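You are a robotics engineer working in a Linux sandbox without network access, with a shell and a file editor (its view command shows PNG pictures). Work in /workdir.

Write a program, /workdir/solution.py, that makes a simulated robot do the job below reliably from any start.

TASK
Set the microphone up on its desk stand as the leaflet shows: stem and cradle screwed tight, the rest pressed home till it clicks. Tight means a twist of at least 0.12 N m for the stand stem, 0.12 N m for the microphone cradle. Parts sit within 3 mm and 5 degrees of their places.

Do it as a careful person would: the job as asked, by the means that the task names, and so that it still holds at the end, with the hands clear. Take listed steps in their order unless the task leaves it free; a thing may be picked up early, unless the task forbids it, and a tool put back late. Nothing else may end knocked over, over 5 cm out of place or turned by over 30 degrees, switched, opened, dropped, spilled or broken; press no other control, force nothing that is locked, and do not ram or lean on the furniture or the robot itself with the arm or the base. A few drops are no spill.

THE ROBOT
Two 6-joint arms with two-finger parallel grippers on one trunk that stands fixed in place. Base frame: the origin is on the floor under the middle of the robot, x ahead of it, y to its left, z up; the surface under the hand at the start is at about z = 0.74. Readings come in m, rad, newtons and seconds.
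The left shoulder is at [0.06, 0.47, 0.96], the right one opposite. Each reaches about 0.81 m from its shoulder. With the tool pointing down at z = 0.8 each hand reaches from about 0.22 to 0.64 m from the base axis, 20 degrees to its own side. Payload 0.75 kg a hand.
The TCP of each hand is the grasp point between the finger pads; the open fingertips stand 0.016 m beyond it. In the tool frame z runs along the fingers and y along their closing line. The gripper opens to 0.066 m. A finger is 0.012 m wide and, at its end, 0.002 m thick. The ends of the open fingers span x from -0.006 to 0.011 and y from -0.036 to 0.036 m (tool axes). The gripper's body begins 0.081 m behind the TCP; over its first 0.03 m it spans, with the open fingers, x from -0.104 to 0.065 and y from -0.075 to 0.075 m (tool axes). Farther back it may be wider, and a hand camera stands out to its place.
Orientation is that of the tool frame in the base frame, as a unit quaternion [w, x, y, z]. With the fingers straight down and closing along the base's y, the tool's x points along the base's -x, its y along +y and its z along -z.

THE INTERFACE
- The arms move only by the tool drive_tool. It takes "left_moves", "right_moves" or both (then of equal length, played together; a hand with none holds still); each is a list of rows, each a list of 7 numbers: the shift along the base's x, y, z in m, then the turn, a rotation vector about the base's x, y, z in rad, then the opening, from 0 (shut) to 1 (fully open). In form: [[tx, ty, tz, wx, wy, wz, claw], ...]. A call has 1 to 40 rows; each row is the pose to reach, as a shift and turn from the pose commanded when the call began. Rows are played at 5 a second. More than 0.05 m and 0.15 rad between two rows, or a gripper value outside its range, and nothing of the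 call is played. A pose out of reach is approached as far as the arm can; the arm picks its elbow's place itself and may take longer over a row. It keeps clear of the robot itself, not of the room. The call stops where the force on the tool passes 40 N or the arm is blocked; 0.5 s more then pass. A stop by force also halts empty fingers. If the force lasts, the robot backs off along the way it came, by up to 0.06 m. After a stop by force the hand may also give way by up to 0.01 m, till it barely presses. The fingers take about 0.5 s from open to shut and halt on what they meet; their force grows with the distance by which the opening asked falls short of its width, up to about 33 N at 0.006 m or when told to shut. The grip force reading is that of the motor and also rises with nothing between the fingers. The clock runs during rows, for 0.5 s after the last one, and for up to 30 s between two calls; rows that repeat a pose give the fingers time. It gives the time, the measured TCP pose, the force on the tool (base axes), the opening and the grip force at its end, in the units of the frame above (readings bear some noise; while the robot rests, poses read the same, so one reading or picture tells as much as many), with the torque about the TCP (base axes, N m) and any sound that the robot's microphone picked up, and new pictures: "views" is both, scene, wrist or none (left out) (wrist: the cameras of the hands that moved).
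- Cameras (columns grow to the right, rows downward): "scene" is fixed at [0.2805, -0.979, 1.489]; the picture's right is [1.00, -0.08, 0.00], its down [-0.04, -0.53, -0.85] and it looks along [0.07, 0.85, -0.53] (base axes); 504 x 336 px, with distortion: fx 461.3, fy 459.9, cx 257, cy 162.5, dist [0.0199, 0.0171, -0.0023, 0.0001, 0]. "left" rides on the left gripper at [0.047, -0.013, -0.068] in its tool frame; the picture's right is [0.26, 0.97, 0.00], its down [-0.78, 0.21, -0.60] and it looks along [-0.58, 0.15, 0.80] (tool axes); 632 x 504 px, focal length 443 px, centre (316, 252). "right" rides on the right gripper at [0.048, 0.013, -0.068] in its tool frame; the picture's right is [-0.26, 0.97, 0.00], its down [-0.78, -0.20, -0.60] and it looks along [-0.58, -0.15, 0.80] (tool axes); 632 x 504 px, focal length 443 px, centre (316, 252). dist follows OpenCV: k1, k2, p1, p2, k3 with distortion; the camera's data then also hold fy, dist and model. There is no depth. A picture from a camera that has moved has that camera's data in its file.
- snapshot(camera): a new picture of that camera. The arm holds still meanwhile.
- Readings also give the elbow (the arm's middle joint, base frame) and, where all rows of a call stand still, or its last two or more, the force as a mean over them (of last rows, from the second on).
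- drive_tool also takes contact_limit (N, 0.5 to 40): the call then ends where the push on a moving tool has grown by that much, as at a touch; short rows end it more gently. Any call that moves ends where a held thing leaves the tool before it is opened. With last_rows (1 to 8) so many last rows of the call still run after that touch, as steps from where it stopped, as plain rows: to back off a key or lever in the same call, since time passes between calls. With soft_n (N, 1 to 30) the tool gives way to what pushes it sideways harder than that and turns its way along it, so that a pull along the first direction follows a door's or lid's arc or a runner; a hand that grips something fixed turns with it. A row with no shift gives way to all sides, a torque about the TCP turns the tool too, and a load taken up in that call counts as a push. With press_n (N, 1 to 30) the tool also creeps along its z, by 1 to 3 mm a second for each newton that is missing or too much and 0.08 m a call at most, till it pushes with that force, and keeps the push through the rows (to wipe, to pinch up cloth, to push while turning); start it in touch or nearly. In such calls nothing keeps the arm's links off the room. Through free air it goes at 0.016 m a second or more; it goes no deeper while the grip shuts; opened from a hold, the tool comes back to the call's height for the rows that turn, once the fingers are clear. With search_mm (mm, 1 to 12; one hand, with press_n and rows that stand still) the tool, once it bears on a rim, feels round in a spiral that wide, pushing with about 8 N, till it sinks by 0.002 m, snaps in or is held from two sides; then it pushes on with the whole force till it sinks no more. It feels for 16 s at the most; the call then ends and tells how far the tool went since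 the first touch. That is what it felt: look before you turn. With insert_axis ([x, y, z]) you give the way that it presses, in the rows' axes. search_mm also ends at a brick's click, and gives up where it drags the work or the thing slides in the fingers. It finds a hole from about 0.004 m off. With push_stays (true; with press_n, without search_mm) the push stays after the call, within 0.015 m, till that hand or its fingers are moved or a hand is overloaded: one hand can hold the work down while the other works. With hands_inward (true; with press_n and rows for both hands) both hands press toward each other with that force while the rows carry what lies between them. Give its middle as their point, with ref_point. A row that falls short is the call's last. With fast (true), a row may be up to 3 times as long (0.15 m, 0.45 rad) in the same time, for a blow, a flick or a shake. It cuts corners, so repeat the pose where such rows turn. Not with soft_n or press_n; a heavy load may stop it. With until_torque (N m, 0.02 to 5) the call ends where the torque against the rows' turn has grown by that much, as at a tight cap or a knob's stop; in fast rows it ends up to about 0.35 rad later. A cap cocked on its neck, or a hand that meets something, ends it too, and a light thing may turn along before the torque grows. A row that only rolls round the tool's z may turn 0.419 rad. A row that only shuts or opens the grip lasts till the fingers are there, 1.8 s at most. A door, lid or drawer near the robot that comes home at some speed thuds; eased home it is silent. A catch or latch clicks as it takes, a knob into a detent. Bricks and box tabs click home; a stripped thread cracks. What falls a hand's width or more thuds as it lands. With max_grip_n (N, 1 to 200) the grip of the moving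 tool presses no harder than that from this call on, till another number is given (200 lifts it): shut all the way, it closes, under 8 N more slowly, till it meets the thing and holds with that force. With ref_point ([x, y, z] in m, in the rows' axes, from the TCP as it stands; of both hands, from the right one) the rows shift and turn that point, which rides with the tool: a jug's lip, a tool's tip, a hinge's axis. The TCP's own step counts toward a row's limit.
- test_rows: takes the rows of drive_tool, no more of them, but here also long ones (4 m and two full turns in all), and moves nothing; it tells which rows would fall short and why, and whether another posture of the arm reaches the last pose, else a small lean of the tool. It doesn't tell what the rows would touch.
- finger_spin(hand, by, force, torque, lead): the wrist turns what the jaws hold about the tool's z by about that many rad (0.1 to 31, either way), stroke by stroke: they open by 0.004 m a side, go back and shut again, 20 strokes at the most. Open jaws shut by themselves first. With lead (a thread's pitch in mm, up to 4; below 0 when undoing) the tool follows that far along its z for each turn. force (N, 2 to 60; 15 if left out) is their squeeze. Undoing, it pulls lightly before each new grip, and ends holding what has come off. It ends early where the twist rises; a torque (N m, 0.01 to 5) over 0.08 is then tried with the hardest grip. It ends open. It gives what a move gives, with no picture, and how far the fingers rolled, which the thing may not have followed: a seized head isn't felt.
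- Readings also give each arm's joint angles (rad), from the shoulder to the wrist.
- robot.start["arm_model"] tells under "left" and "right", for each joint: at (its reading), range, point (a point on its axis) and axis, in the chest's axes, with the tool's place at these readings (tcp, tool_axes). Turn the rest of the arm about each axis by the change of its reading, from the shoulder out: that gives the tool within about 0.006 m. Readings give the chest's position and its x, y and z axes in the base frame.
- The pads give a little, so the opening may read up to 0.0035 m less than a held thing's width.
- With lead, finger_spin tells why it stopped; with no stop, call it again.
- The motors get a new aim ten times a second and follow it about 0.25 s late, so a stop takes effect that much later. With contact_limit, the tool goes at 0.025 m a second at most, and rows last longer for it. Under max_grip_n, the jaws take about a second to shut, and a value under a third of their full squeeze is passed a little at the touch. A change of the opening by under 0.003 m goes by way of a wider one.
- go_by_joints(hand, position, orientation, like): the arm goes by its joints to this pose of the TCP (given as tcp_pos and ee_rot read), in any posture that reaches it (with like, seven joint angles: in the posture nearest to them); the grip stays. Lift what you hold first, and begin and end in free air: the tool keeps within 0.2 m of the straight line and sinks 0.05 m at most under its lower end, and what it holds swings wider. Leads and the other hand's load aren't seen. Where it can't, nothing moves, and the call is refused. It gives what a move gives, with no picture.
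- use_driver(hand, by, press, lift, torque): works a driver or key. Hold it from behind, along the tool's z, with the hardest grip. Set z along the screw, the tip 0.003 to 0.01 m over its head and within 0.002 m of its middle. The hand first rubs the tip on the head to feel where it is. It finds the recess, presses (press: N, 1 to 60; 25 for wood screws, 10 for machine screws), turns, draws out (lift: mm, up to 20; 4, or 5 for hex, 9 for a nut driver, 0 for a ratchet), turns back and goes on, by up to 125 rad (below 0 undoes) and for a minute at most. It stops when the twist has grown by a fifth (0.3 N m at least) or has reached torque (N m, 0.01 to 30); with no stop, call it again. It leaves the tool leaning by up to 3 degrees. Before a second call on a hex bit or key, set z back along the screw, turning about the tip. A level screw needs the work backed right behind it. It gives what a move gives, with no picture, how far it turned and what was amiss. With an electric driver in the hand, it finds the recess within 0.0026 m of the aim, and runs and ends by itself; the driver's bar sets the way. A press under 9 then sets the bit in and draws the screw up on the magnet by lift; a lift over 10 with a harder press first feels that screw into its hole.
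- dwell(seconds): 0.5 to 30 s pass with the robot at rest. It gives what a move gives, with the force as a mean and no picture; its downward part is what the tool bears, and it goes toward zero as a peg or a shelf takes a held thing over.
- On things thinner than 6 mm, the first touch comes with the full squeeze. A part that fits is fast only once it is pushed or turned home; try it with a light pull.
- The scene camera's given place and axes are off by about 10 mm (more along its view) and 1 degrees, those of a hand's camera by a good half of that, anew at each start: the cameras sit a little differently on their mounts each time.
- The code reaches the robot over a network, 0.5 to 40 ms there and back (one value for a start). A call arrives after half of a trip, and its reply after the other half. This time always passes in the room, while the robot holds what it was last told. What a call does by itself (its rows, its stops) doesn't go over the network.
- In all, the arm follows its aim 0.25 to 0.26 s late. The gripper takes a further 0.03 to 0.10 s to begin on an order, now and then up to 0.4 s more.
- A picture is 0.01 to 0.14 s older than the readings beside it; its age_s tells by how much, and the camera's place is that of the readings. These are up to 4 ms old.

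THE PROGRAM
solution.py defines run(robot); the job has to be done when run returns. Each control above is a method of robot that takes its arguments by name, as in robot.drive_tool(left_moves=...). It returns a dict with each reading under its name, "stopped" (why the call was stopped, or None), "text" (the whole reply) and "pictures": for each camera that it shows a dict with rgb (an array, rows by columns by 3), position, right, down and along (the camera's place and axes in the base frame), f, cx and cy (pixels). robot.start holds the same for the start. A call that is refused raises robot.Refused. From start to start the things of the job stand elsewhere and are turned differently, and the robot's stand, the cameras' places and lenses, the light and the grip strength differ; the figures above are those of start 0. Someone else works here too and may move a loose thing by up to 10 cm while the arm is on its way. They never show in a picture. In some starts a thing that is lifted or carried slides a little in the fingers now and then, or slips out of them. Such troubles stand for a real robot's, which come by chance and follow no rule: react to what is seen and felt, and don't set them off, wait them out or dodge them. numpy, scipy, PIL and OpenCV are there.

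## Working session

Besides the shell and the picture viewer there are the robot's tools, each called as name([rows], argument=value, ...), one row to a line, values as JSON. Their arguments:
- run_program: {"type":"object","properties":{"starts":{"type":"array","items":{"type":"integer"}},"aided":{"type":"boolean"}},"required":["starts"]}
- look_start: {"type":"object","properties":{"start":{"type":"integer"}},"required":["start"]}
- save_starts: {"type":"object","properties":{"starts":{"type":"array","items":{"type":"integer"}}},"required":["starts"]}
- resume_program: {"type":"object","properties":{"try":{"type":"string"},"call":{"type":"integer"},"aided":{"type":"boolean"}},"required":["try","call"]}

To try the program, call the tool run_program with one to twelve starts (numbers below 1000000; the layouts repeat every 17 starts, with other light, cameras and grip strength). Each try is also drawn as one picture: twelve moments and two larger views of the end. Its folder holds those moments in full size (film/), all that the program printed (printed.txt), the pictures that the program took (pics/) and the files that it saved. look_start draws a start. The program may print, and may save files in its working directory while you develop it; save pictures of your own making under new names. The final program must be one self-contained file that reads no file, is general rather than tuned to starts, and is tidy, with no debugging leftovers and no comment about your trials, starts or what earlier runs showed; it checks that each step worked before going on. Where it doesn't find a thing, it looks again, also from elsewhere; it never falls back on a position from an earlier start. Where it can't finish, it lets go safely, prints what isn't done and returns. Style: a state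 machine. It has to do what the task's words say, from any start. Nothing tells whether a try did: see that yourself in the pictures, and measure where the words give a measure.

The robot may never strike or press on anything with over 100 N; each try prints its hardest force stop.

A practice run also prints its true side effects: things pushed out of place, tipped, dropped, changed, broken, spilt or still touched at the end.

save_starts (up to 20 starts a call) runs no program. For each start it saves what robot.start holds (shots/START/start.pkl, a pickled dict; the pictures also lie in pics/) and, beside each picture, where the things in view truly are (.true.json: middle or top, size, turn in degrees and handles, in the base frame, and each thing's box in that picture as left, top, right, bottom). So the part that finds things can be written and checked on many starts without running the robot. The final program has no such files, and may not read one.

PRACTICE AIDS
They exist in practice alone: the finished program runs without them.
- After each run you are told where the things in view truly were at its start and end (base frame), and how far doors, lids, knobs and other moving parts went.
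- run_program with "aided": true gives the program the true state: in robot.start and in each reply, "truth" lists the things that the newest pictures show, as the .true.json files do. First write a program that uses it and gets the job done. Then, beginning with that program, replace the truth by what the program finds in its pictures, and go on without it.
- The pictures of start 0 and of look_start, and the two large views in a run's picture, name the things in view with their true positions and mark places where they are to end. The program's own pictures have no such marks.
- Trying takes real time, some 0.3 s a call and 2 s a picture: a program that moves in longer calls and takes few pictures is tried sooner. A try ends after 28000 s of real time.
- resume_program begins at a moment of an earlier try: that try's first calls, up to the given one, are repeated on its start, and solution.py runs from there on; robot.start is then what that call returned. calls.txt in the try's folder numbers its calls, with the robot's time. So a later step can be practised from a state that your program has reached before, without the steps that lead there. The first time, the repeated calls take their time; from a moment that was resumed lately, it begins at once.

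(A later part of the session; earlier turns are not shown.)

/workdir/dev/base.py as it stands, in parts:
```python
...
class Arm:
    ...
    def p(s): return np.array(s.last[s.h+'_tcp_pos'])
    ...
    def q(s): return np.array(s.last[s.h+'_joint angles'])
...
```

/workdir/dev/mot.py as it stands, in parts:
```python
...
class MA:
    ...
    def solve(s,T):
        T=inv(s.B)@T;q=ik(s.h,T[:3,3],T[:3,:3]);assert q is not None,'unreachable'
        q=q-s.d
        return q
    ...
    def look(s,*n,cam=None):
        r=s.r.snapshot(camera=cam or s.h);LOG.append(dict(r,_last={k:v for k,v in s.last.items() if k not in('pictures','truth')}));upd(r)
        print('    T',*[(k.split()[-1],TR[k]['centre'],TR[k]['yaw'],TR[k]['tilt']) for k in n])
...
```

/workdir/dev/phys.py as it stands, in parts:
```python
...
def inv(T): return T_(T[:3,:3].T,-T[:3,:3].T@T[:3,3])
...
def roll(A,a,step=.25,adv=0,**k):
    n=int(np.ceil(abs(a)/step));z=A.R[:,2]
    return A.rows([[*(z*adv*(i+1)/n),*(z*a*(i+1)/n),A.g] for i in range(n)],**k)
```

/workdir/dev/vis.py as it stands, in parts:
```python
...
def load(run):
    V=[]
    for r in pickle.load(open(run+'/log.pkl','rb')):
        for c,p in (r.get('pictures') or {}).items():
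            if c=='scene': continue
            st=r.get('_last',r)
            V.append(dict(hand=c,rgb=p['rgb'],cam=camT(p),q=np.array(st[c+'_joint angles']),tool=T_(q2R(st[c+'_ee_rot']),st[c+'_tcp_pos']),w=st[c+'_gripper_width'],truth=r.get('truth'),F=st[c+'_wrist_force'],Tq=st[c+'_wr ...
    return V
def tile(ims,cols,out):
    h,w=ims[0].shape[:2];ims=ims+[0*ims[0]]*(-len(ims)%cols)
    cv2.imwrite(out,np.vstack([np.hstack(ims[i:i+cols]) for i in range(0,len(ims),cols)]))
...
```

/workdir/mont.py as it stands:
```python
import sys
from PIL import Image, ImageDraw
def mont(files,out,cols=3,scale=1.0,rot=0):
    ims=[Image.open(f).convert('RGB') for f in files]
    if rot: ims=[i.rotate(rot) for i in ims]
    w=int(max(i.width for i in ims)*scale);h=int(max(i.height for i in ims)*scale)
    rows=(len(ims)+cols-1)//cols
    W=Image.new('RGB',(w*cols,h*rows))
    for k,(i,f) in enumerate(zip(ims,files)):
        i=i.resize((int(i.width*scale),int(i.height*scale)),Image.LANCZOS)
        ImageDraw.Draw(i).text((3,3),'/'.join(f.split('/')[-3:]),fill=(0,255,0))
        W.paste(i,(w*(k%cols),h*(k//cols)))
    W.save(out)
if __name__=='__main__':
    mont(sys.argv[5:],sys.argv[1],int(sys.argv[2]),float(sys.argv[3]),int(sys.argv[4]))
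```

View /workdir/m1.png

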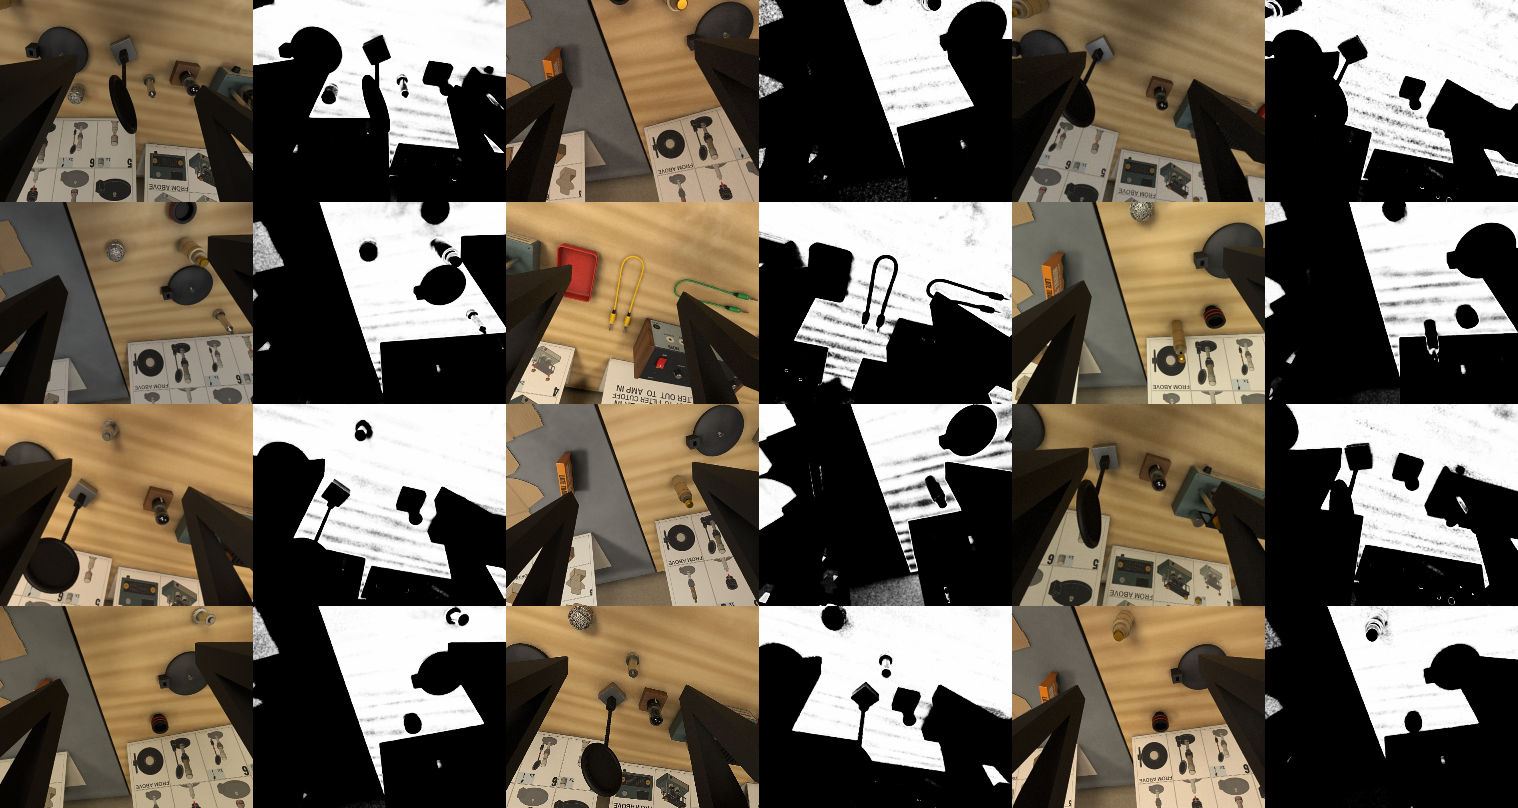

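```bash
cd /workdir; export OMP_NUM_THREADS=1 OPENBLAS_NUM_THREADS=1; python - <<'E'
import pickle,numpy as np
for s in range(0,17,2):
    r=pickle.load(open('shots/%d/start.pkl'%s,'rb'))
    print(s,r['chest position'],r['left_tcp_pos'],r['right_tcp_pos'],r['arm_model']['left']['joints'][0]['point'] if 'joints' in r['arm_model']['left'] else r['arm_model']['left'].keys())
print(r.keys());p=r['pictures']['left'];print({k:v for k,v in p.items() if k!='rgb'});print(r['arm_model']['left'])
E
ls runs/016_start11/pics runs/022_start11/pics runs/023_start11/pics runs/010_start11/pics | grep png | tr '\n' ' '; python mont.py m1.png 4 0.62 180 $(ls runs/010_start11/pics/*right.png | head -4) $(ls runs/016_start11/pics/*right.png | head -4) $(ls runs/022_start11/pics/*right.png | head -4)  $(ls runs/023_start11/pics/*right.png | head -4)
```

```text
0 [-0.0, -0.0001, 0.96] [0.3169, 0.1571, 1.0736] [0.3289, -0.1279, 1.0567] dict_keys(['at', 'range', 'point', 'axis', 'slides', 'tcp', 'tool_axes'])
2 [0.0, 0.0001, 0.96] [0.3294, 0.2575, 1.0711] [0.2855, -0.0428, 1.0818] dict_keys(['at', 'range', 'point', 'axis', 'slides', 'tcp', 'tool_axes'])
4 [-0.0002, 0.0001, 0.9602] [0.2878, 0.0113, 1.0346] [0.2952, -0.1952, 1.1061] dict_keys(['at', 'range', 'point', 'axis', 'slides', 'tcp', 'tool_axes'])
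6 [-0.0001, 0.0001, 0.9601] [0.3287, 0.7148, 1.0657] [0.3194, -0.151, 1.0368] dict_keys(['at', 'range', 'point', 'axis', 'slides', 'tcp', 'tool_axes'])
8 [0.0, -0.0001, 0.9601] [0.3202, 0.1499, 1.036] [0.2729, -0.0946, 1.1021] dict_keys(['at', 'range', 'point', 'axis', 'slides', 'tcp', 'tool_axes'])
10 [0.0002, 0.0001, 0.9601] [0.2833, 0.0541, 1.0823] [0.3059, -0.1768, 1.0617] dict_keys(['at', 'range', 'point', 'axis', 'slides', 'tcp', 'tool_axes'])
12 [-0.0, 0.0, 0.96] [0.3445, 0.2347, 1.0586] [0.2801, -0.0674, 1.0868] dict_keys(['at', 'range', 'point', 'axis', 'slides', 'tcp', 'tool_axes'])
14 [-0.0001, 0.0, 0.9599] [0.3064, 0.1772, 1.0651] [0.3408, -0.0912, 1.0353] dict_keys(['at', 'range', 'point', 'axis', 'slides', 'tcp', 'tool_axes'])
16 [0.0, -0.0001, 0.9602] [0.3085, 0.1722, 1.0726] [0.2652, -0.1142, 1.0742] dict_keys(['at', 'range', 'point', 'axis', 'slides', 'tcp', 'tool_axes'])
dict_keys(['stopped', 'text', 'clock', 'left_tcp_pos', 'left_ee_rot', 'left_wrist_force', 'left_wrist_torque', 'left_gripper_width', 'left_finger_force', 'left_joint angles', 'left_elbow', 'right_tcp_pos', 'right_ee_rot', 'right_wrist_force', 'right_wrist_torque', 'right_gripper_width', 'right_finger_force', 'right_joint angles', 'right_elbow', 'chest position', 'chest axes', 'pictures', 'arm_model'])
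{'position': array([0.2609, 0.1588, 1.1409]), 'right': array([-0.2528,  0.9674,  0.0094]), 'down': array([0.7818, 0.1985, 0.5912]), 'along': array([ 0.57  ,  0.1568, -0.8066]), 'f': 443.3, 'cx': 316.0, 'cy': 252.0, 'age_s': 0.044}
{'at': [0.87458, 0.10751, 0.0, 1.39434, 0.00244, 1.6537, 0.87074], 'range': [[-3.05433, 3.05433], [-1.81514, 1.22173], [0.0, 0.0], [0.03491, 3.10669], [-3.05433, 3.05433], [-1.8326, 2.19911], [-3.05433, 3.05433]], 'point': [[0.06, 0.47, -0.0481], [0.06, 0.47, 0.0], [0.06, 0.47, 0.0], [0.1186, 0.3999, 0.2919], [0.2466, 0.2468, 0.3056], [0.3106, 0.1702, 0.3125], [0.3095, 0.1712, 0.2078]], 'axis': [[0.0, 0.0, -1.0], [0.7672, 0.6414, 0.0], [0.0, 0.0, 0.0], [0.7672, 0.6414, 0.0], [-0.6398, 0.7654, -0.0689], [0.7673, 0.6412, -0.0024], [0.0107, -0.0091, 0.9999]], 'slides': [False, False, False, False, False, False, False], 'tcp': [0.3085, 0.1721, 0.1128], 'tool_axes': [[-0.9999, 0.0032, 0.01], [0.0032, 1.0, 0.0091], [-0.01, 0.0091, -0.9999]]}
026_right.png 029_right.png 032_right.png 035_right.png 204_right.png 208_right.png 213_right.png 221_right.png 223_right.png 229_right.png 234_right.png 241_right.png 246_right.png 252_right.png 257_right.png 263_right.png 268_right.png 274_right.png 279_right.png 285_right.png 290_right.png 295_right.png 301_right.png 306_right.png 312_right.png 317_right.png 322_right.png 328_right.png 334_right.png 340_right.png 345_right.png 351_right.png 358_right.png 363_right.png 368_right.png 374_right.png 379_right.png 384_right.png 390_right.png 392_right.png 394_right.png 396_right.png 398_right.png 400_right.png 402_right.png 404_right.png 406_right.png 408_right.png 410_right.png 473_right.png 478_right.png 480_right.png 482_right.png 485_right.png 487_right.png 489_right.png 491_right.png 493_right.png 495_right.png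 497_right.png 498_right.png 501_right.png 503_right.png 507_right.png 512_right.png 519_right.png 521_right.png 523_right.png 525_right.png 527_right.png 531_right.png 
```

View /workdir/m1.png

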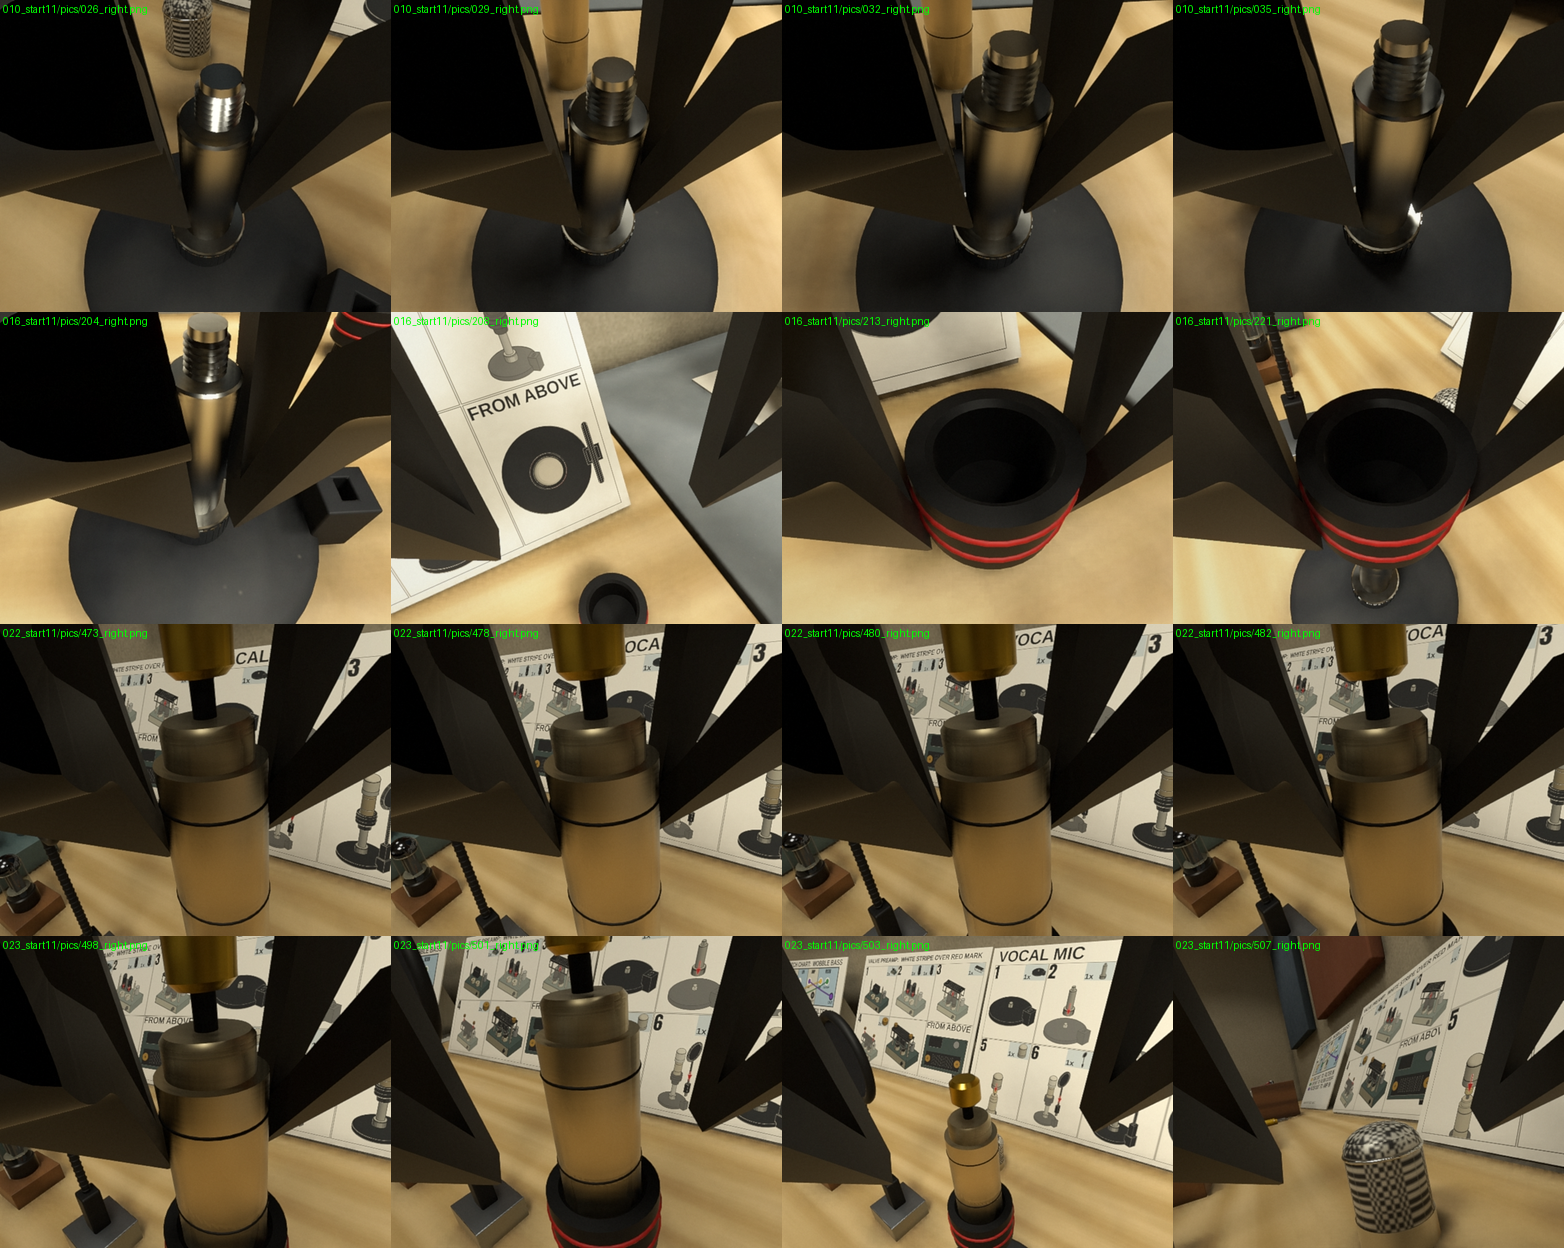

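```bash
mkdir -p /workdir/src; cd /workdir/src
cat > 00_head.py <<'E'
"""Sets the microphone up on its desk stand: stem, cradle, body, grille and pop shield, in that order.

The hand cameras find the parts by their outlines. The same pictures correct the arms' readings, and
every grasp and every joint is preceded by a close look. A state machine (class Job) runs the steps,
checks each one and goes back a step when a check fails.
"""
import heapq
from dataclasses import dataclass, field

import cv2
import numpy as np

TABLE = 0.74
MM = 0.001
X, Y, Z = np.eye(3)
E
cat > 10_geom.py <<'E'
# ---------------------------------------------------------------- geometry

def rot(vector):
    return cv2.Rodrigues(np.array(vector, float))[0]


def unrot(matrix):
    return cv2.Rodrigues(np.ascontiguousarray(matrix))[0].ravel()


def from_quaternion(q):
    w, v = q[0], np.array(q[1:], float)
    size = np.linalg.norm(v)
    return rot(v / max(size, 1e-12) * 2 * np.arctan2(size, w))


def spin(axis, angle):
    """Rotations about one coordinate axis, for any array of angles."""
    angle = np.asarray(angle, float)
    i, j = (axis + 1) % 3, (axis + 2) % 3
    R = np.zeros(angle.shape + (3, 3))
    R[..., axis, axis] = 1
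    R[..., i, i] = R[..., j, j] = np.cos(angle)
    R[..., j, i] = np.sin(angle)
    R[..., i, j] = -R[..., j, i]
    return R


def pose(p=(0, 0, 0), R=np.eye(3)):
    p = np.asarray(p, float)
    T = np.zeros(np.broadcast_shapes(p.shape[:-1], R.shape[:-2]) + (4, 4))
    T[..., :3, :3], T[..., :3, 3], T[..., 3, 3] = R, p, 1
    return T


def inverse(T):
    back = np.swapaxes(T[..., :3, :3], -1, -2)
    return pose(-(back @ T[..., :3, 3:])[..., 0], back)


def shifted(T, shift):
    return pose(T[..., :3, 3] + shift, T[..., :3, :3])


def twist(x):
    return pose(x[:3], rot(x[3:]))


def untwist(T):
    return np.r_[T[:3, 3], unrot(T[:3, :3])]


def adjoint(T):
    A = np.zeros((6, 6))
    A[:3, :3] = A[3:, 3:] = T[:3, :3]
    A[:3, 3:] = np.cross(T[:3, 3], T[:3, :3].T).T
    return A


def apply(T, points):
    return points @ np.swapaxes(T[..., :3, :3], -1, -2) + T[..., None, :3, 3]


def unit(v):
    return v / (np.linalg.norm(v, axis=-1, keepdims=True) + 1e-12)


def wrap(angle, period=2 * np.pi):
    return (angle + period / 2) % period - period / 2


def yaw_of(T):
    return np.arctan2(T[1, 0], T[0, 0])


def lean_of(T):
    return np.arccos(np.clip(T[..., 2, 2], -1, 1))


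def pointing(heading, tilt, roll=0.0):
    """The tool's axes when it points down, leans by tilt toward heading and is rolled about its z."""
    return spin(2, heading) @ spin(1, -np.asarray(tilt)) @ np.diag([-1.0, 1.0, -1.0]) @ spin(2, roll)


def grid(*axes):
    return np.stack(np.meshgrid(*axes, indexing="ij"), -1).reshape(-1, len(axes))


class Solids:
    """A set of boxes and cylinders (round about their own z)."""

    def __init__(self, frames=(), halves=(), rounds=()):
        self.frames = np.array(frames, float).reshape(-1, 4, 4)
        self.halves = np.array(halves, float).reshape(-1, 3)
        self.rounds = np.array(rounds, bool)
        self.back = inverse(self.frames)

    def __add__(self, other):
        return Solids([*self.frames, *other.frames], [*self.halves, *other.halves],
                      [*self.rounds, *other.rounds])

    def placed(self, T):
        return Solids(T @ self.frames, self.halves, self.rounds)

    def distance(self, points):
        if not len(self.frames):
            return np.ones(len(points))
        p = np.abs(apply(self.back.astype(np.float32), points.astype(np.float32)))
        p[self.rounds, :, 0] = np.hypot(p[self.rounds, :, 0], p[self.rounds, :, 1])
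        p[self.rounds, :, 1] = 0
        p -= self.halves[:, None].astype(np.float32)
        return (np.linalg.norm(np.maximum(p, 0), axis=2) + np.minimum(p.max(2), 0)).min(0)

    def hides(self, eye, points):
        """Whether the line of sight to each point passes through a solid."""
        start = apply(self.back, eye[None])
        ray = apply(self.back, points) - start + 1e-12
        half = self.halves[:, None] - 0.35 * MM
        ends = (-half - start) / ray, (half - start) / ray
        enter, leave = np.minimum(*ends).max(2), np.maximum(*ends).min(2)
        a, b = (ray[..., :2] ** 2).sum(2), (ray[..., :2] * start[..., :2]).sum(2)
        root = np.sqrt(np.maximum(b * b - a * ((start[..., :2] ** 2).sum(2) - half[..., 0] ** 2), 0))
        enter = np.where(self.rounds[:, None], np.maximum(enter, (-b - root) / a), enter)
        leave = np.where(self.rounds[:, None], np.minimum(leave, (-b + root) / a), leave)
        return ((enter < leave) & (enter < 1) & (leave > 0)).any(0)
E
cat > 20_arm.py <<'E'
# ---------------------------------------------------------------- the arm and its gripper

SHOULDER = {"left": np.array([0.06, 0.47, 0.96]), "right": np.array([0.06, -0.47, 0.96])}
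JOINT_SIGN = {"left": np.array([-1, 1, 1, -1, 1, -1]), "right": np.ones(6)}
JOINT_AXIS = (2, 1, 1, 2, 1, 2)
LINKS = np.array([[0, 0, 0], [0.05955, 0, 0.3], [0, 0, 0.2], [0, 0, 0.1], [0, 0, 0.1047], [0, 0, 0.095]])
JOINT_LOW = np.array([-2.9, -1.7, 0.36, -2.0, -1.7, -2.93])
JOINT_HIGH = np.array([2.9, 1.18, 2.9, 2.0, 2.1, 2.93])
FULL_OPENING = 0.066


def chain(side, q):
    """The tool's pose and the joints' points and axes, for any array of joint angles."""
    R, p = np.eye(3), np.broadcast_to(SHOULDER[side], q.shape[:-1] + (3,))
    points, axes = [], []
    for j, axis in enumerate(JOINT_AXIS):
        R = R @ spin(axis, q[..., j])
        points.append(p)
        axes.append(R[..., axis])
        p = p + R @ LINKS[j]
    return pose(p, R), np.stack(points, -2), np.stack(axes, -2)


def jacobian(side, q):
    T, points, axes = chain(side, q)
    return np.hstack([np.cross(axes, T[:3, 3] - points), axes]).T


def solve_joints(side, T, near=np.zeros(6)):
    """Joint angles for tool poses (nan out of reach), with the wrist flipped as it is nearer to near."""
    wrist = T[..., :3, 3] - LINKS[4:, 2].sum() * T[..., :3, 2] - SHOULDER[side]
    upper, fore = np.linalg.norm(LINKS[1]), LINKS[2:4, 2].sum()
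    kink = np.arctan2(LINKS[1, 0], LINKS[1, 2])
    cosine = ((wrist ** 2).sum(-1) - upper ** 2 - fore ** 2) / (2 * upper * fore)
    bend = np.where(np.abs(cosine) <= 1, np.arccos(np.clip(cosine, -1, 1)), np.nan)
    q1 = np.arctan2(wrist[..., 1], wrist[..., 0])
    q2 = (np.arctan2(np.hypot(wrist[..., 0], wrist[..., 1]), wrist[..., 2]) - kink
          - np.arctan2(fore * np.sin(bend), upper + fore * np.cos(bend)))
    q3 = bend + kink
    M = np.swapaxes(spin(2, q1) @ spin(1, q2 + q3), -1, -2) @ T[..., :3, :3]
    q4, q5, q6 = np.arctan2(M[..., 1, 2], M[..., 0, 2]), lean_of(M), np.arctan2(M[..., 2, 1], -M[..., 2, 0])
    one = np.stack([q1, q2, q3, q4, q5, q6], -1)
    other = np.stack([q1, q2, q3, wrap(q4 + np.pi), -q5, wrap(q6 + np.pi)], -1)
    first = np.abs(one - near)[..., 3:5].sum(-1) <= np.abs(other - near)[..., 3:5].sum(-1)
    return np.where(first[..., None], one, other)


def within_range(q):
    return ((q > JOINT_LOW) & (q < JOINT_HIGH)).all(-1)


def finger_corners(width, sign, root=-0.04):
    """One finger as a wedge in the tool's axes: four corners at its tip, four at z = root."""
    tip = np.array([[-1.1, -0.3, 15], [8.8, -0.3, 15], [8.8, 1.5, 15], [-1.1, 1.5, 15]]) * MM
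    wide = np.array([[-20.7, 5.1, -40], [19.8, 5.1, -40], [19.8, 25.3, -40], [-20.7, 25.3, -40]]) * MM
    corners = np.vstack([tip, tip + (wide - tip) * (0.015 - root) / 0.055])
    return (corners + Y * width / 2) * [1, sign, 1]


def fingers_hide(width, eye, points):
    """Whether a finger lies between the eye and each point (tool axes)."""
    hidden = np.zeros(len(points), bool)
    for sign in (-1, 1):
        corners = finger_corners(width, sign, -0.062)
        a, b, c = corners[[[0, 4, 0, 1, 2, 3], [1, 5, 1, 2, 3, 0], [2, 6, 4, 5, 6, 7]]]
        normal = unit(np.cross(b - a, c - a))
        normal *= np.sign(((a - corners.mean(0)) * normal).sum(1))[:, None]
        slope = (points - eye) @ normal.T + 1e-12
        t = (((a - eye) * normal).sum(1) + 0.6 * MM) / slope
        enter, leave = np.where(slope < 0, t, -9).max(1), np.where(slope > 0, t, 9).min(1)
        hidden |= (enter < leave) & (enter < 1) & (leave > 0)
    return hidden
E
cat > 30_shapes.py <<'E'
# ---------------------------------------------------------------- the parts (sizes in mm, z up from the foot)

STEP, DARK_LINE, RED_LINE = 0, 1, 2


def along_line(a, b, spacing):
    count = max(2, int(np.linalg.norm(b - a) / spacing))
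    return a + (np.arange(count)[:, None] + 0.5) / count * (b - a), np.tile(unit(b - a), (count, 1))


class Shape:
    """A part's solids, and the edges that it shows in a picture."""

    def __init__(self, spacing=2.5):
        self.spacing = spacing * MM
        self.solids = Solids()
        self.edges, self.sides, self.cap, self.hoop = [], [], None, None

    def ring(self, r, z, kind=STEP):
        angle = np.linspace(0, 2 * np.pi, max(12, int(2 * np.pi * r * MM / self.spacing)), endpoint=False)
        axes = spin(2, angle)
        self.edges.append(((axes[..., 0] * r + Z * z) * MM, axes[..., 1], kind))
        return self

    def line(self, a, b):
        self.edges.append((*along_line(np.array(a) * MM, np.array(b) * MM, self.spacing), STEP))
        return self

    def cylinder(self, r, low, high, rims=(True, True)):
        self.solids += Solids([pose(Z * (low + high) / 2 * MM)], np.array([r, r, (high - low) / 2]) * MM, [True])
        self.sides.append((r * MM, low * MM, high * MM))
        for z, shown in zip((low, high), rims):
            if shown:
                self.ring(r, z)
        return self

    def box(self, low, high):
        low, high = np.array(low), np.array(high)
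        self.solids += Solids([pose((low + high) / 2 * MM)], (high - low) / 2 * MM, [False])
        for corner in grid(*zip(low, high)):
            for axis in np.flatnonzero(corner == low):
                self.line(corner, corner + np.eye(3)[axis] * (high - low))
        return self

    def dome(self, r, low, high):
        self.cap = np.array([r, r, high - low]) * MM, Z * low * MM
        for angle in (0.45, 0.8, 1.2):
            half = np.array([r * np.cos(angle)] * 2 + [(high - low) * np.sin(angle) / 2]) * MM
            self.solids += Solids([pose(Z * (low * MM + half[2]))], half, [True])
        return self

    def disc(self, r, tube, z):
        """An upright disc that faces along x, with a round rim."""
        self.hoop = (r - tube) * MM, tube * MM, Z * z * MM
        self.solids += Solids([pose(Z * z * MM, spin(1, np.pi / 2))], np.array([r - 1, r - 1, tube / 2]) * MM, [True])
        return self

    def outline(self, eye):
        """Points on the edges as seen from the eye, with their directions and kinds."""
        edges = list(self.edges)
        for r, low, high in self.sides:
            for sign in (-1, 1):
                angle = np.arctan2(eye[1], eye[0]) + sign * np.arccos(min(1, r / np.hypot(*eye[:2])))
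                foot = r * np.array([np.cos(angle), np.sin(angle), 0])
                edges.append((*along_line(foot + Z * low, foot + Z * high, self.spacing), STEP))
        if self.cap:
            size, middle = self.cap
            far = np.linalg.norm((eye - middle) / size)
            toward = (eye - middle) / size / far
            across = unit(np.cross(Z, toward))
            over = np.cross(toward, across)
            angle = np.linspace(0.15, np.pi - 0.15, 20)[:, None]
            rim = toward / far + np.sqrt(max(0, 1 - far ** -2)) * (across * np.cos(angle) + over * np.sin(angle))
            edges.append((rim * size + middle, unit((over * np.cos(angle) - across * np.sin(angle)) * size), STEP))
        if self.hoop:
            r, tube, middle = self.hoop
            axes = spin(0, np.linspace(0, 2 * np.pi, 60, endpoint=False))
            core, tangent = axes[..., 1] * r + middle, axes[..., 2]
            out = unit(np.cross(tangent, core - eye))
            edges.append((core + out * tube * np.sign((out * axes[..., 1]).sum(1))[:, None], tangent, STEP))
        points, tangents, kinds = zip(*edges)
        return np.vstack(points), np.vstack(tangents), np.repeat(kinds, [len(p) for p in points])


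def round_base():
    return Shape(3.5).cylinder(55, 0, 12.4).cylinder(5, 20.1, 29.3)


def base_with_socket():
    shape = round_base().box((49.5, -10.7, 0), (70.9, 10.7, 35.1))
    hole = [(56.6, -5.4, 35.1), (63.6, -5.4, 35.1), (63.6, 5.4, 35.1), (56.6, 5.4, 35.1)]
    for i in range(4):
        shape.line(hole[i - 1], hole[i])
    return shape


SHAPES = {
    "disc": round_base(),
    "base": base_with_socket(),
    "stem": (Shape(2).cylinder(14.15, 0, 15.4).cylinder(8.9, 15.4, 69.3).cylinder(4.6, 69.3, 78, (False, False))
             .cylinder(4, 78, 81, (False, True))),
    "cradle": (Shape().cylinder(12, 0, 17.8, (True, False)).cylinder(21.9, 17.8, 45.8).ring(14.85, 45.8)
               .ring(22.4, 27.3, RED_LINE).ring(22.4, 38.3, RED_LINE)),
    "body": (Shape().cylinder(14.9, 0, 84.7).cylinder(11.8, 84.7, 94.8, (False, True))
             .cylinder(2.7, 94.8, 106.7, (False, False)).cylinder(7.85, 106.7, 117.5, (True, False))
             .ring(5.85, 118.75).ring(15.1, 39.65, DARK_LINE).ring(15.1, 73.7, DARK_LINE)),
    "grille": Shape().cylinder(18, 0, 41, (True, False)).ring(18, 11.6).dome(18, 41, 52.1),
    "holder": Shape().box((-23.8, -23.8, 0), (23.8, 23.8, 23.8)),
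    "rod": Shape().cylinder(8.5, 25, 63, (False, False)).cylinder(3.25, 63, 167, (False, False)),
    "shield": (Shape(3).box((-7.35, -7.7, 24.7), (7.35, 7.7, 62.8)).cylinder(3.25, 62.8, 167.4, (False, False))
               .disc(41.7, 3.1, 209.1)),
}
E
cat > 40_picture.py <<'E'
# ---------------------------------------------------------------- one picture

def camera_pose(shot):
    u, _, v = np.linalg.svd(np.column_stack([shot["right"], shot["down"], shot["along"]]))
    return pose(shot["position"], u @ v)


def blur(image, sigma):
    return cv2.GaussianBlur(image, (0, 0), sigma)


def round_kernel(radius):
    return cv2.getStructuringElement(cv2.MORPH_ELLIPSE, (2 * radius + 1,) * 2)


def direction_bin(normals):
    return np.round(np.arctan2(normals[:, 1], normals[:, 0]) * 8 / np.pi).astype(int) % 8


class View:
    """A hand camera's picture, the readings that go with it and what was measured in it."""

    def __init__(self, side, shot, q, width):
        self.side, self.q, self.width = side, q, width
        self.rgb = np.asarray(shot["rgb"])
        self.size = np.array(self.rgb.shape[1::-1])
        self.focal, self.centre = shot["f"], np.array([shot["cx"], shot["cy"]]) - 0.5
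        self.on_tool = inverse(chain(side, q)[0]) @ camera_pose(shot)
        self.sightings, self.block, self.maps = {}, None, {}
        self.open_pixels = np.ones(self.rgb.shape[:2], bool)

    def project(self, points):
        return self.focal * points[..., :2] / np.maximum(points[..., 2:], 0.003) + self.centre

    def lookup(self, image, pixels, layer=None):
        """The image's values at the pixels, and which of them are in the picture and off the fingers."""
        whole = np.clip(pixels + 0.5, 0, self.size - 1).astype(np.int32)
        column, row = whole[..., 0], whole[..., 1]
        shown = ((whole > 0) & (whole < self.size - 1)).all(-1) & self.open_pixels[row, column]
        return image[row, column] if layer is None else image[layer, row, column], shown

    def mask_fingers(self, camera_on_tool):
        mask = np.zeros(self.rgb.shape[:2], np.uint8)
        for sign in (-1, 1):
            corners = apply(inverse(camera_on_tool), finger_corners(self.width, sign, -0.055))
            cv2.fillConvexPoly(mask, cv2.convexHull(self.project(corners).astype(np.int32)), 1)
        self.open_pixels = cv2.dilate(mask, round_kernel(5)) == 0

    def wood(self):
        """Which pixels have the colour of the table's top."""
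        if "wood" not in self.maps:
            red, green, blue = cv2.split(np.log(blur(self.rgb.astype(np.float32), 1.2) + 4))
            warmth, tint, light = red - blue, green - (red + blue) / 2, (red + green + blue) / 3
            likely = (warmth > 0.35) & (warmth < 0.95) & (np.abs(tint - 0.1) < 0.08) & (light > 4.2)
            usual = [np.median(x[likely]) if likely.any() else 9 for x in (warmth, tint, light)]
            self.maps["wood"] = ((np.abs(warmth - usual[0]) < 0.22) & (np.abs(tint - usual[1]) < 0.05)
                                 & (light > usual[2] - 0.75))
        return self.maps["wood"]

    def edge_maps(self, reach):
        """For eight directions, how much more edge lies within reach of a pixel than is usual round it."""
        if reach not in self.maps:
            image = blur(self.rgb.astype(np.float32), 1.0)
            gx, gy = cv2.Sobel(image, -1, 1, 0) / 4, cv2.Sobel(image, -1, 0, 1) / 4
            a, b = blur((gx * gx - gy * gy).mean(2), 1.0), blur((2 * gx * gy).mean(2), 1.0)
            size = np.hypot(a, b) + 1e-6
            contrast = np.maximum(np.sqrt(size) - 2, 0) / (image.mean(2) + 30)
            strength = contrast / (contrast + 0.08)
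            maps = []
            for angle in np.arange(8, dtype=np.float32) * np.pi / 4:
                edge = strength * np.maximum(0, (a * np.cos(angle) + b * np.sin(angle)) / size) ** 3
                edge = blur(cv2.dilate(edge, round_kernel(reach - 1)), reach / 2)
                maps.append((100 * (edge - 0.7 * cv2.blur(edge, (41, 41)))).astype(np.int8))
            self.maps[reach] = np.array(maps)
        return self.maps[reach]

    def find_edges(self, pixels, normals, kinds, reach):
        """How far along its normal each expected edge lies, in pixels, and how clear it is (0 to 1)."""
        if "smooth" not in self.maps:
            self.maps["smooth"] = blur(self.rgb.astype(np.float32), 0.7)
        steps = np.arange(-reach - 2, reach + 3)
        across = pixels[:, None] + steps[:, None] * normals[:, None]
        sideways = normals[:, None, ::-1] * [-1.5, 1.5]
        profile = sum(cv2.remap(self.maps["smooth"], (across + k * sideways).astype(np.float32), None,
                                cv2.INTER_LINEAR, borderMode=cv2.BORDER_REPLICATE) for k in (-1, 0, 1)) / 3
        light = profile.mean(2)
        signal = np.choose(kinds[:, None], [
            np.linalg.norm(profile[:, 3:-1] - profile[:, 1:-3], axis=2) / 1.73,
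            np.minimum(light[:, 4:], light[:, :-4]) - light[:, 2:-2],
            cv2.GaussianBlur(profile[..., 0] - profile[..., 1], (7, 1), 1.5)[:, 2:-2] / 2])
        contrast = np.maximum(signal, 0) / (light[:, 2:-2] + 30)
        before, here, after = signal[:, :-2], signal[:, 1:-1], signal[:, 2:]
        clear = ((here >= before) & (here > after) & (here > 2.5)) * (contrast / (contrast + 0.08))[:, 1:-1]
        steps = steps[3:-3]
        best = np.arange(len(pixels)), (clear * np.exp(-(steps / reach) ** 2)).argmax(1)
        curve = np.minimum(before[best] - 2 * here[best] + after[best], -1e-6)
        return steps[best[1]] + np.clip((before[best] - after[best]) / (2 * curve), -0.5, 0.5), clear[best]

    def edge_pixels(self, T, points, tangents):
        """Where a shape's edge points show when it stands at T before the camera, and their normals."""
        near = apply(T, points)
        pixels = self.project(near)
        along = self.project(apply(T, points + tangents * MM)) - pixels
        usable = (near[:, 2] > 0.025) & (np.linalg.norm(along, axis=1) * near[:, 2] / self.focal > 0.25 * MM)
        return pixels, unit(along)[:, ::-1] * [-1, 1], usable

    def finger_outline(self, camera_on_tool):
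        """The fingers' outline as points and directions in the tool's axes."""
        edges = []
        for sign in (-1, 1):
            corners = finger_corners(self.width, sign, -0.034)
            pixels = self.project(apply(inverse(camera_on_tool), corners)).astype(np.float32)
            hull = cv2.convexHull(pixels, returnPoints=False).ravel()
            edges += [along_line(corners[a], corners[b], 1.2 * MM)
                      for a, b in zip(hull, np.roll(hull, 1)) if min(a, b) < 4]
        points, tangents = (np.vstack(x) for x in zip(*edges))
        return points, tangents, np.full(len(points), STEP)

    def measure(self, T, points, tangents, kinds, reach, loose):
        """Fits edge points of a shape that is expected at T before the camera.

        Returns a Sighting, or None if too little is in the picture. loose is how far off the pose may be.
        """
        pixels, normals, usable = self.edge_pixels(T, points, tangents)
        usable &= ((pixels > 4) & (pixels < self.size - 5)).all(1)
        if usable.sum() < 12:
            return None
        points, pixels, normals = points[usable], pixels[usable], normals[usable]
        offset, clear = self.find_edges(pixels, normals, kinds[usable], reach)
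        near = apply(T, points)
        slope = np.c_[normals, -(normals * near[:, :2]).sum(1) / near[:, 2]] * self.focal / near[:, 2:]
        slope = slope @ T[:3, :3]
        J = np.c_[slope, np.cross(points, slope)]
        change = np.zeros(6)
        for scale in np.array([0.6, 0.4, 0.3, 0.25, 0.25]) * max(reach, 4):
            weight = clear / (1 + ((offset - J @ change) / scale) ** 2) ** 2
            H, b = J.T @ (J * weight[:, None]) * 0.5, J.T @ (weight * offset) * 0.5
            change = np.linalg.solve(H + np.diag(loose ** -2.0), b)
        damping = np.linalg.inv(np.eye(6) + H * SHAPE_ERROR ** 2)
        return Sighting(T, damping @ H, damping @ b, change, weight.mean(), len(points))


SHAPE_ERROR = np.array([0.15 * MM] * 3 + [0.003] * 3)


@dataclass
class Sighting:
    """What one picture says about a pose before the camera: the cost d'Hd - 2b'd of T @ twist(d)."""
    T: np.ndarray
    H: np.ndarray
    b: np.ndarray
    best: np.ndarray
    quality: float
    count: int
    offset: np.ndarray = field(default_factory=pose)
E
```

```text
(no output)
```

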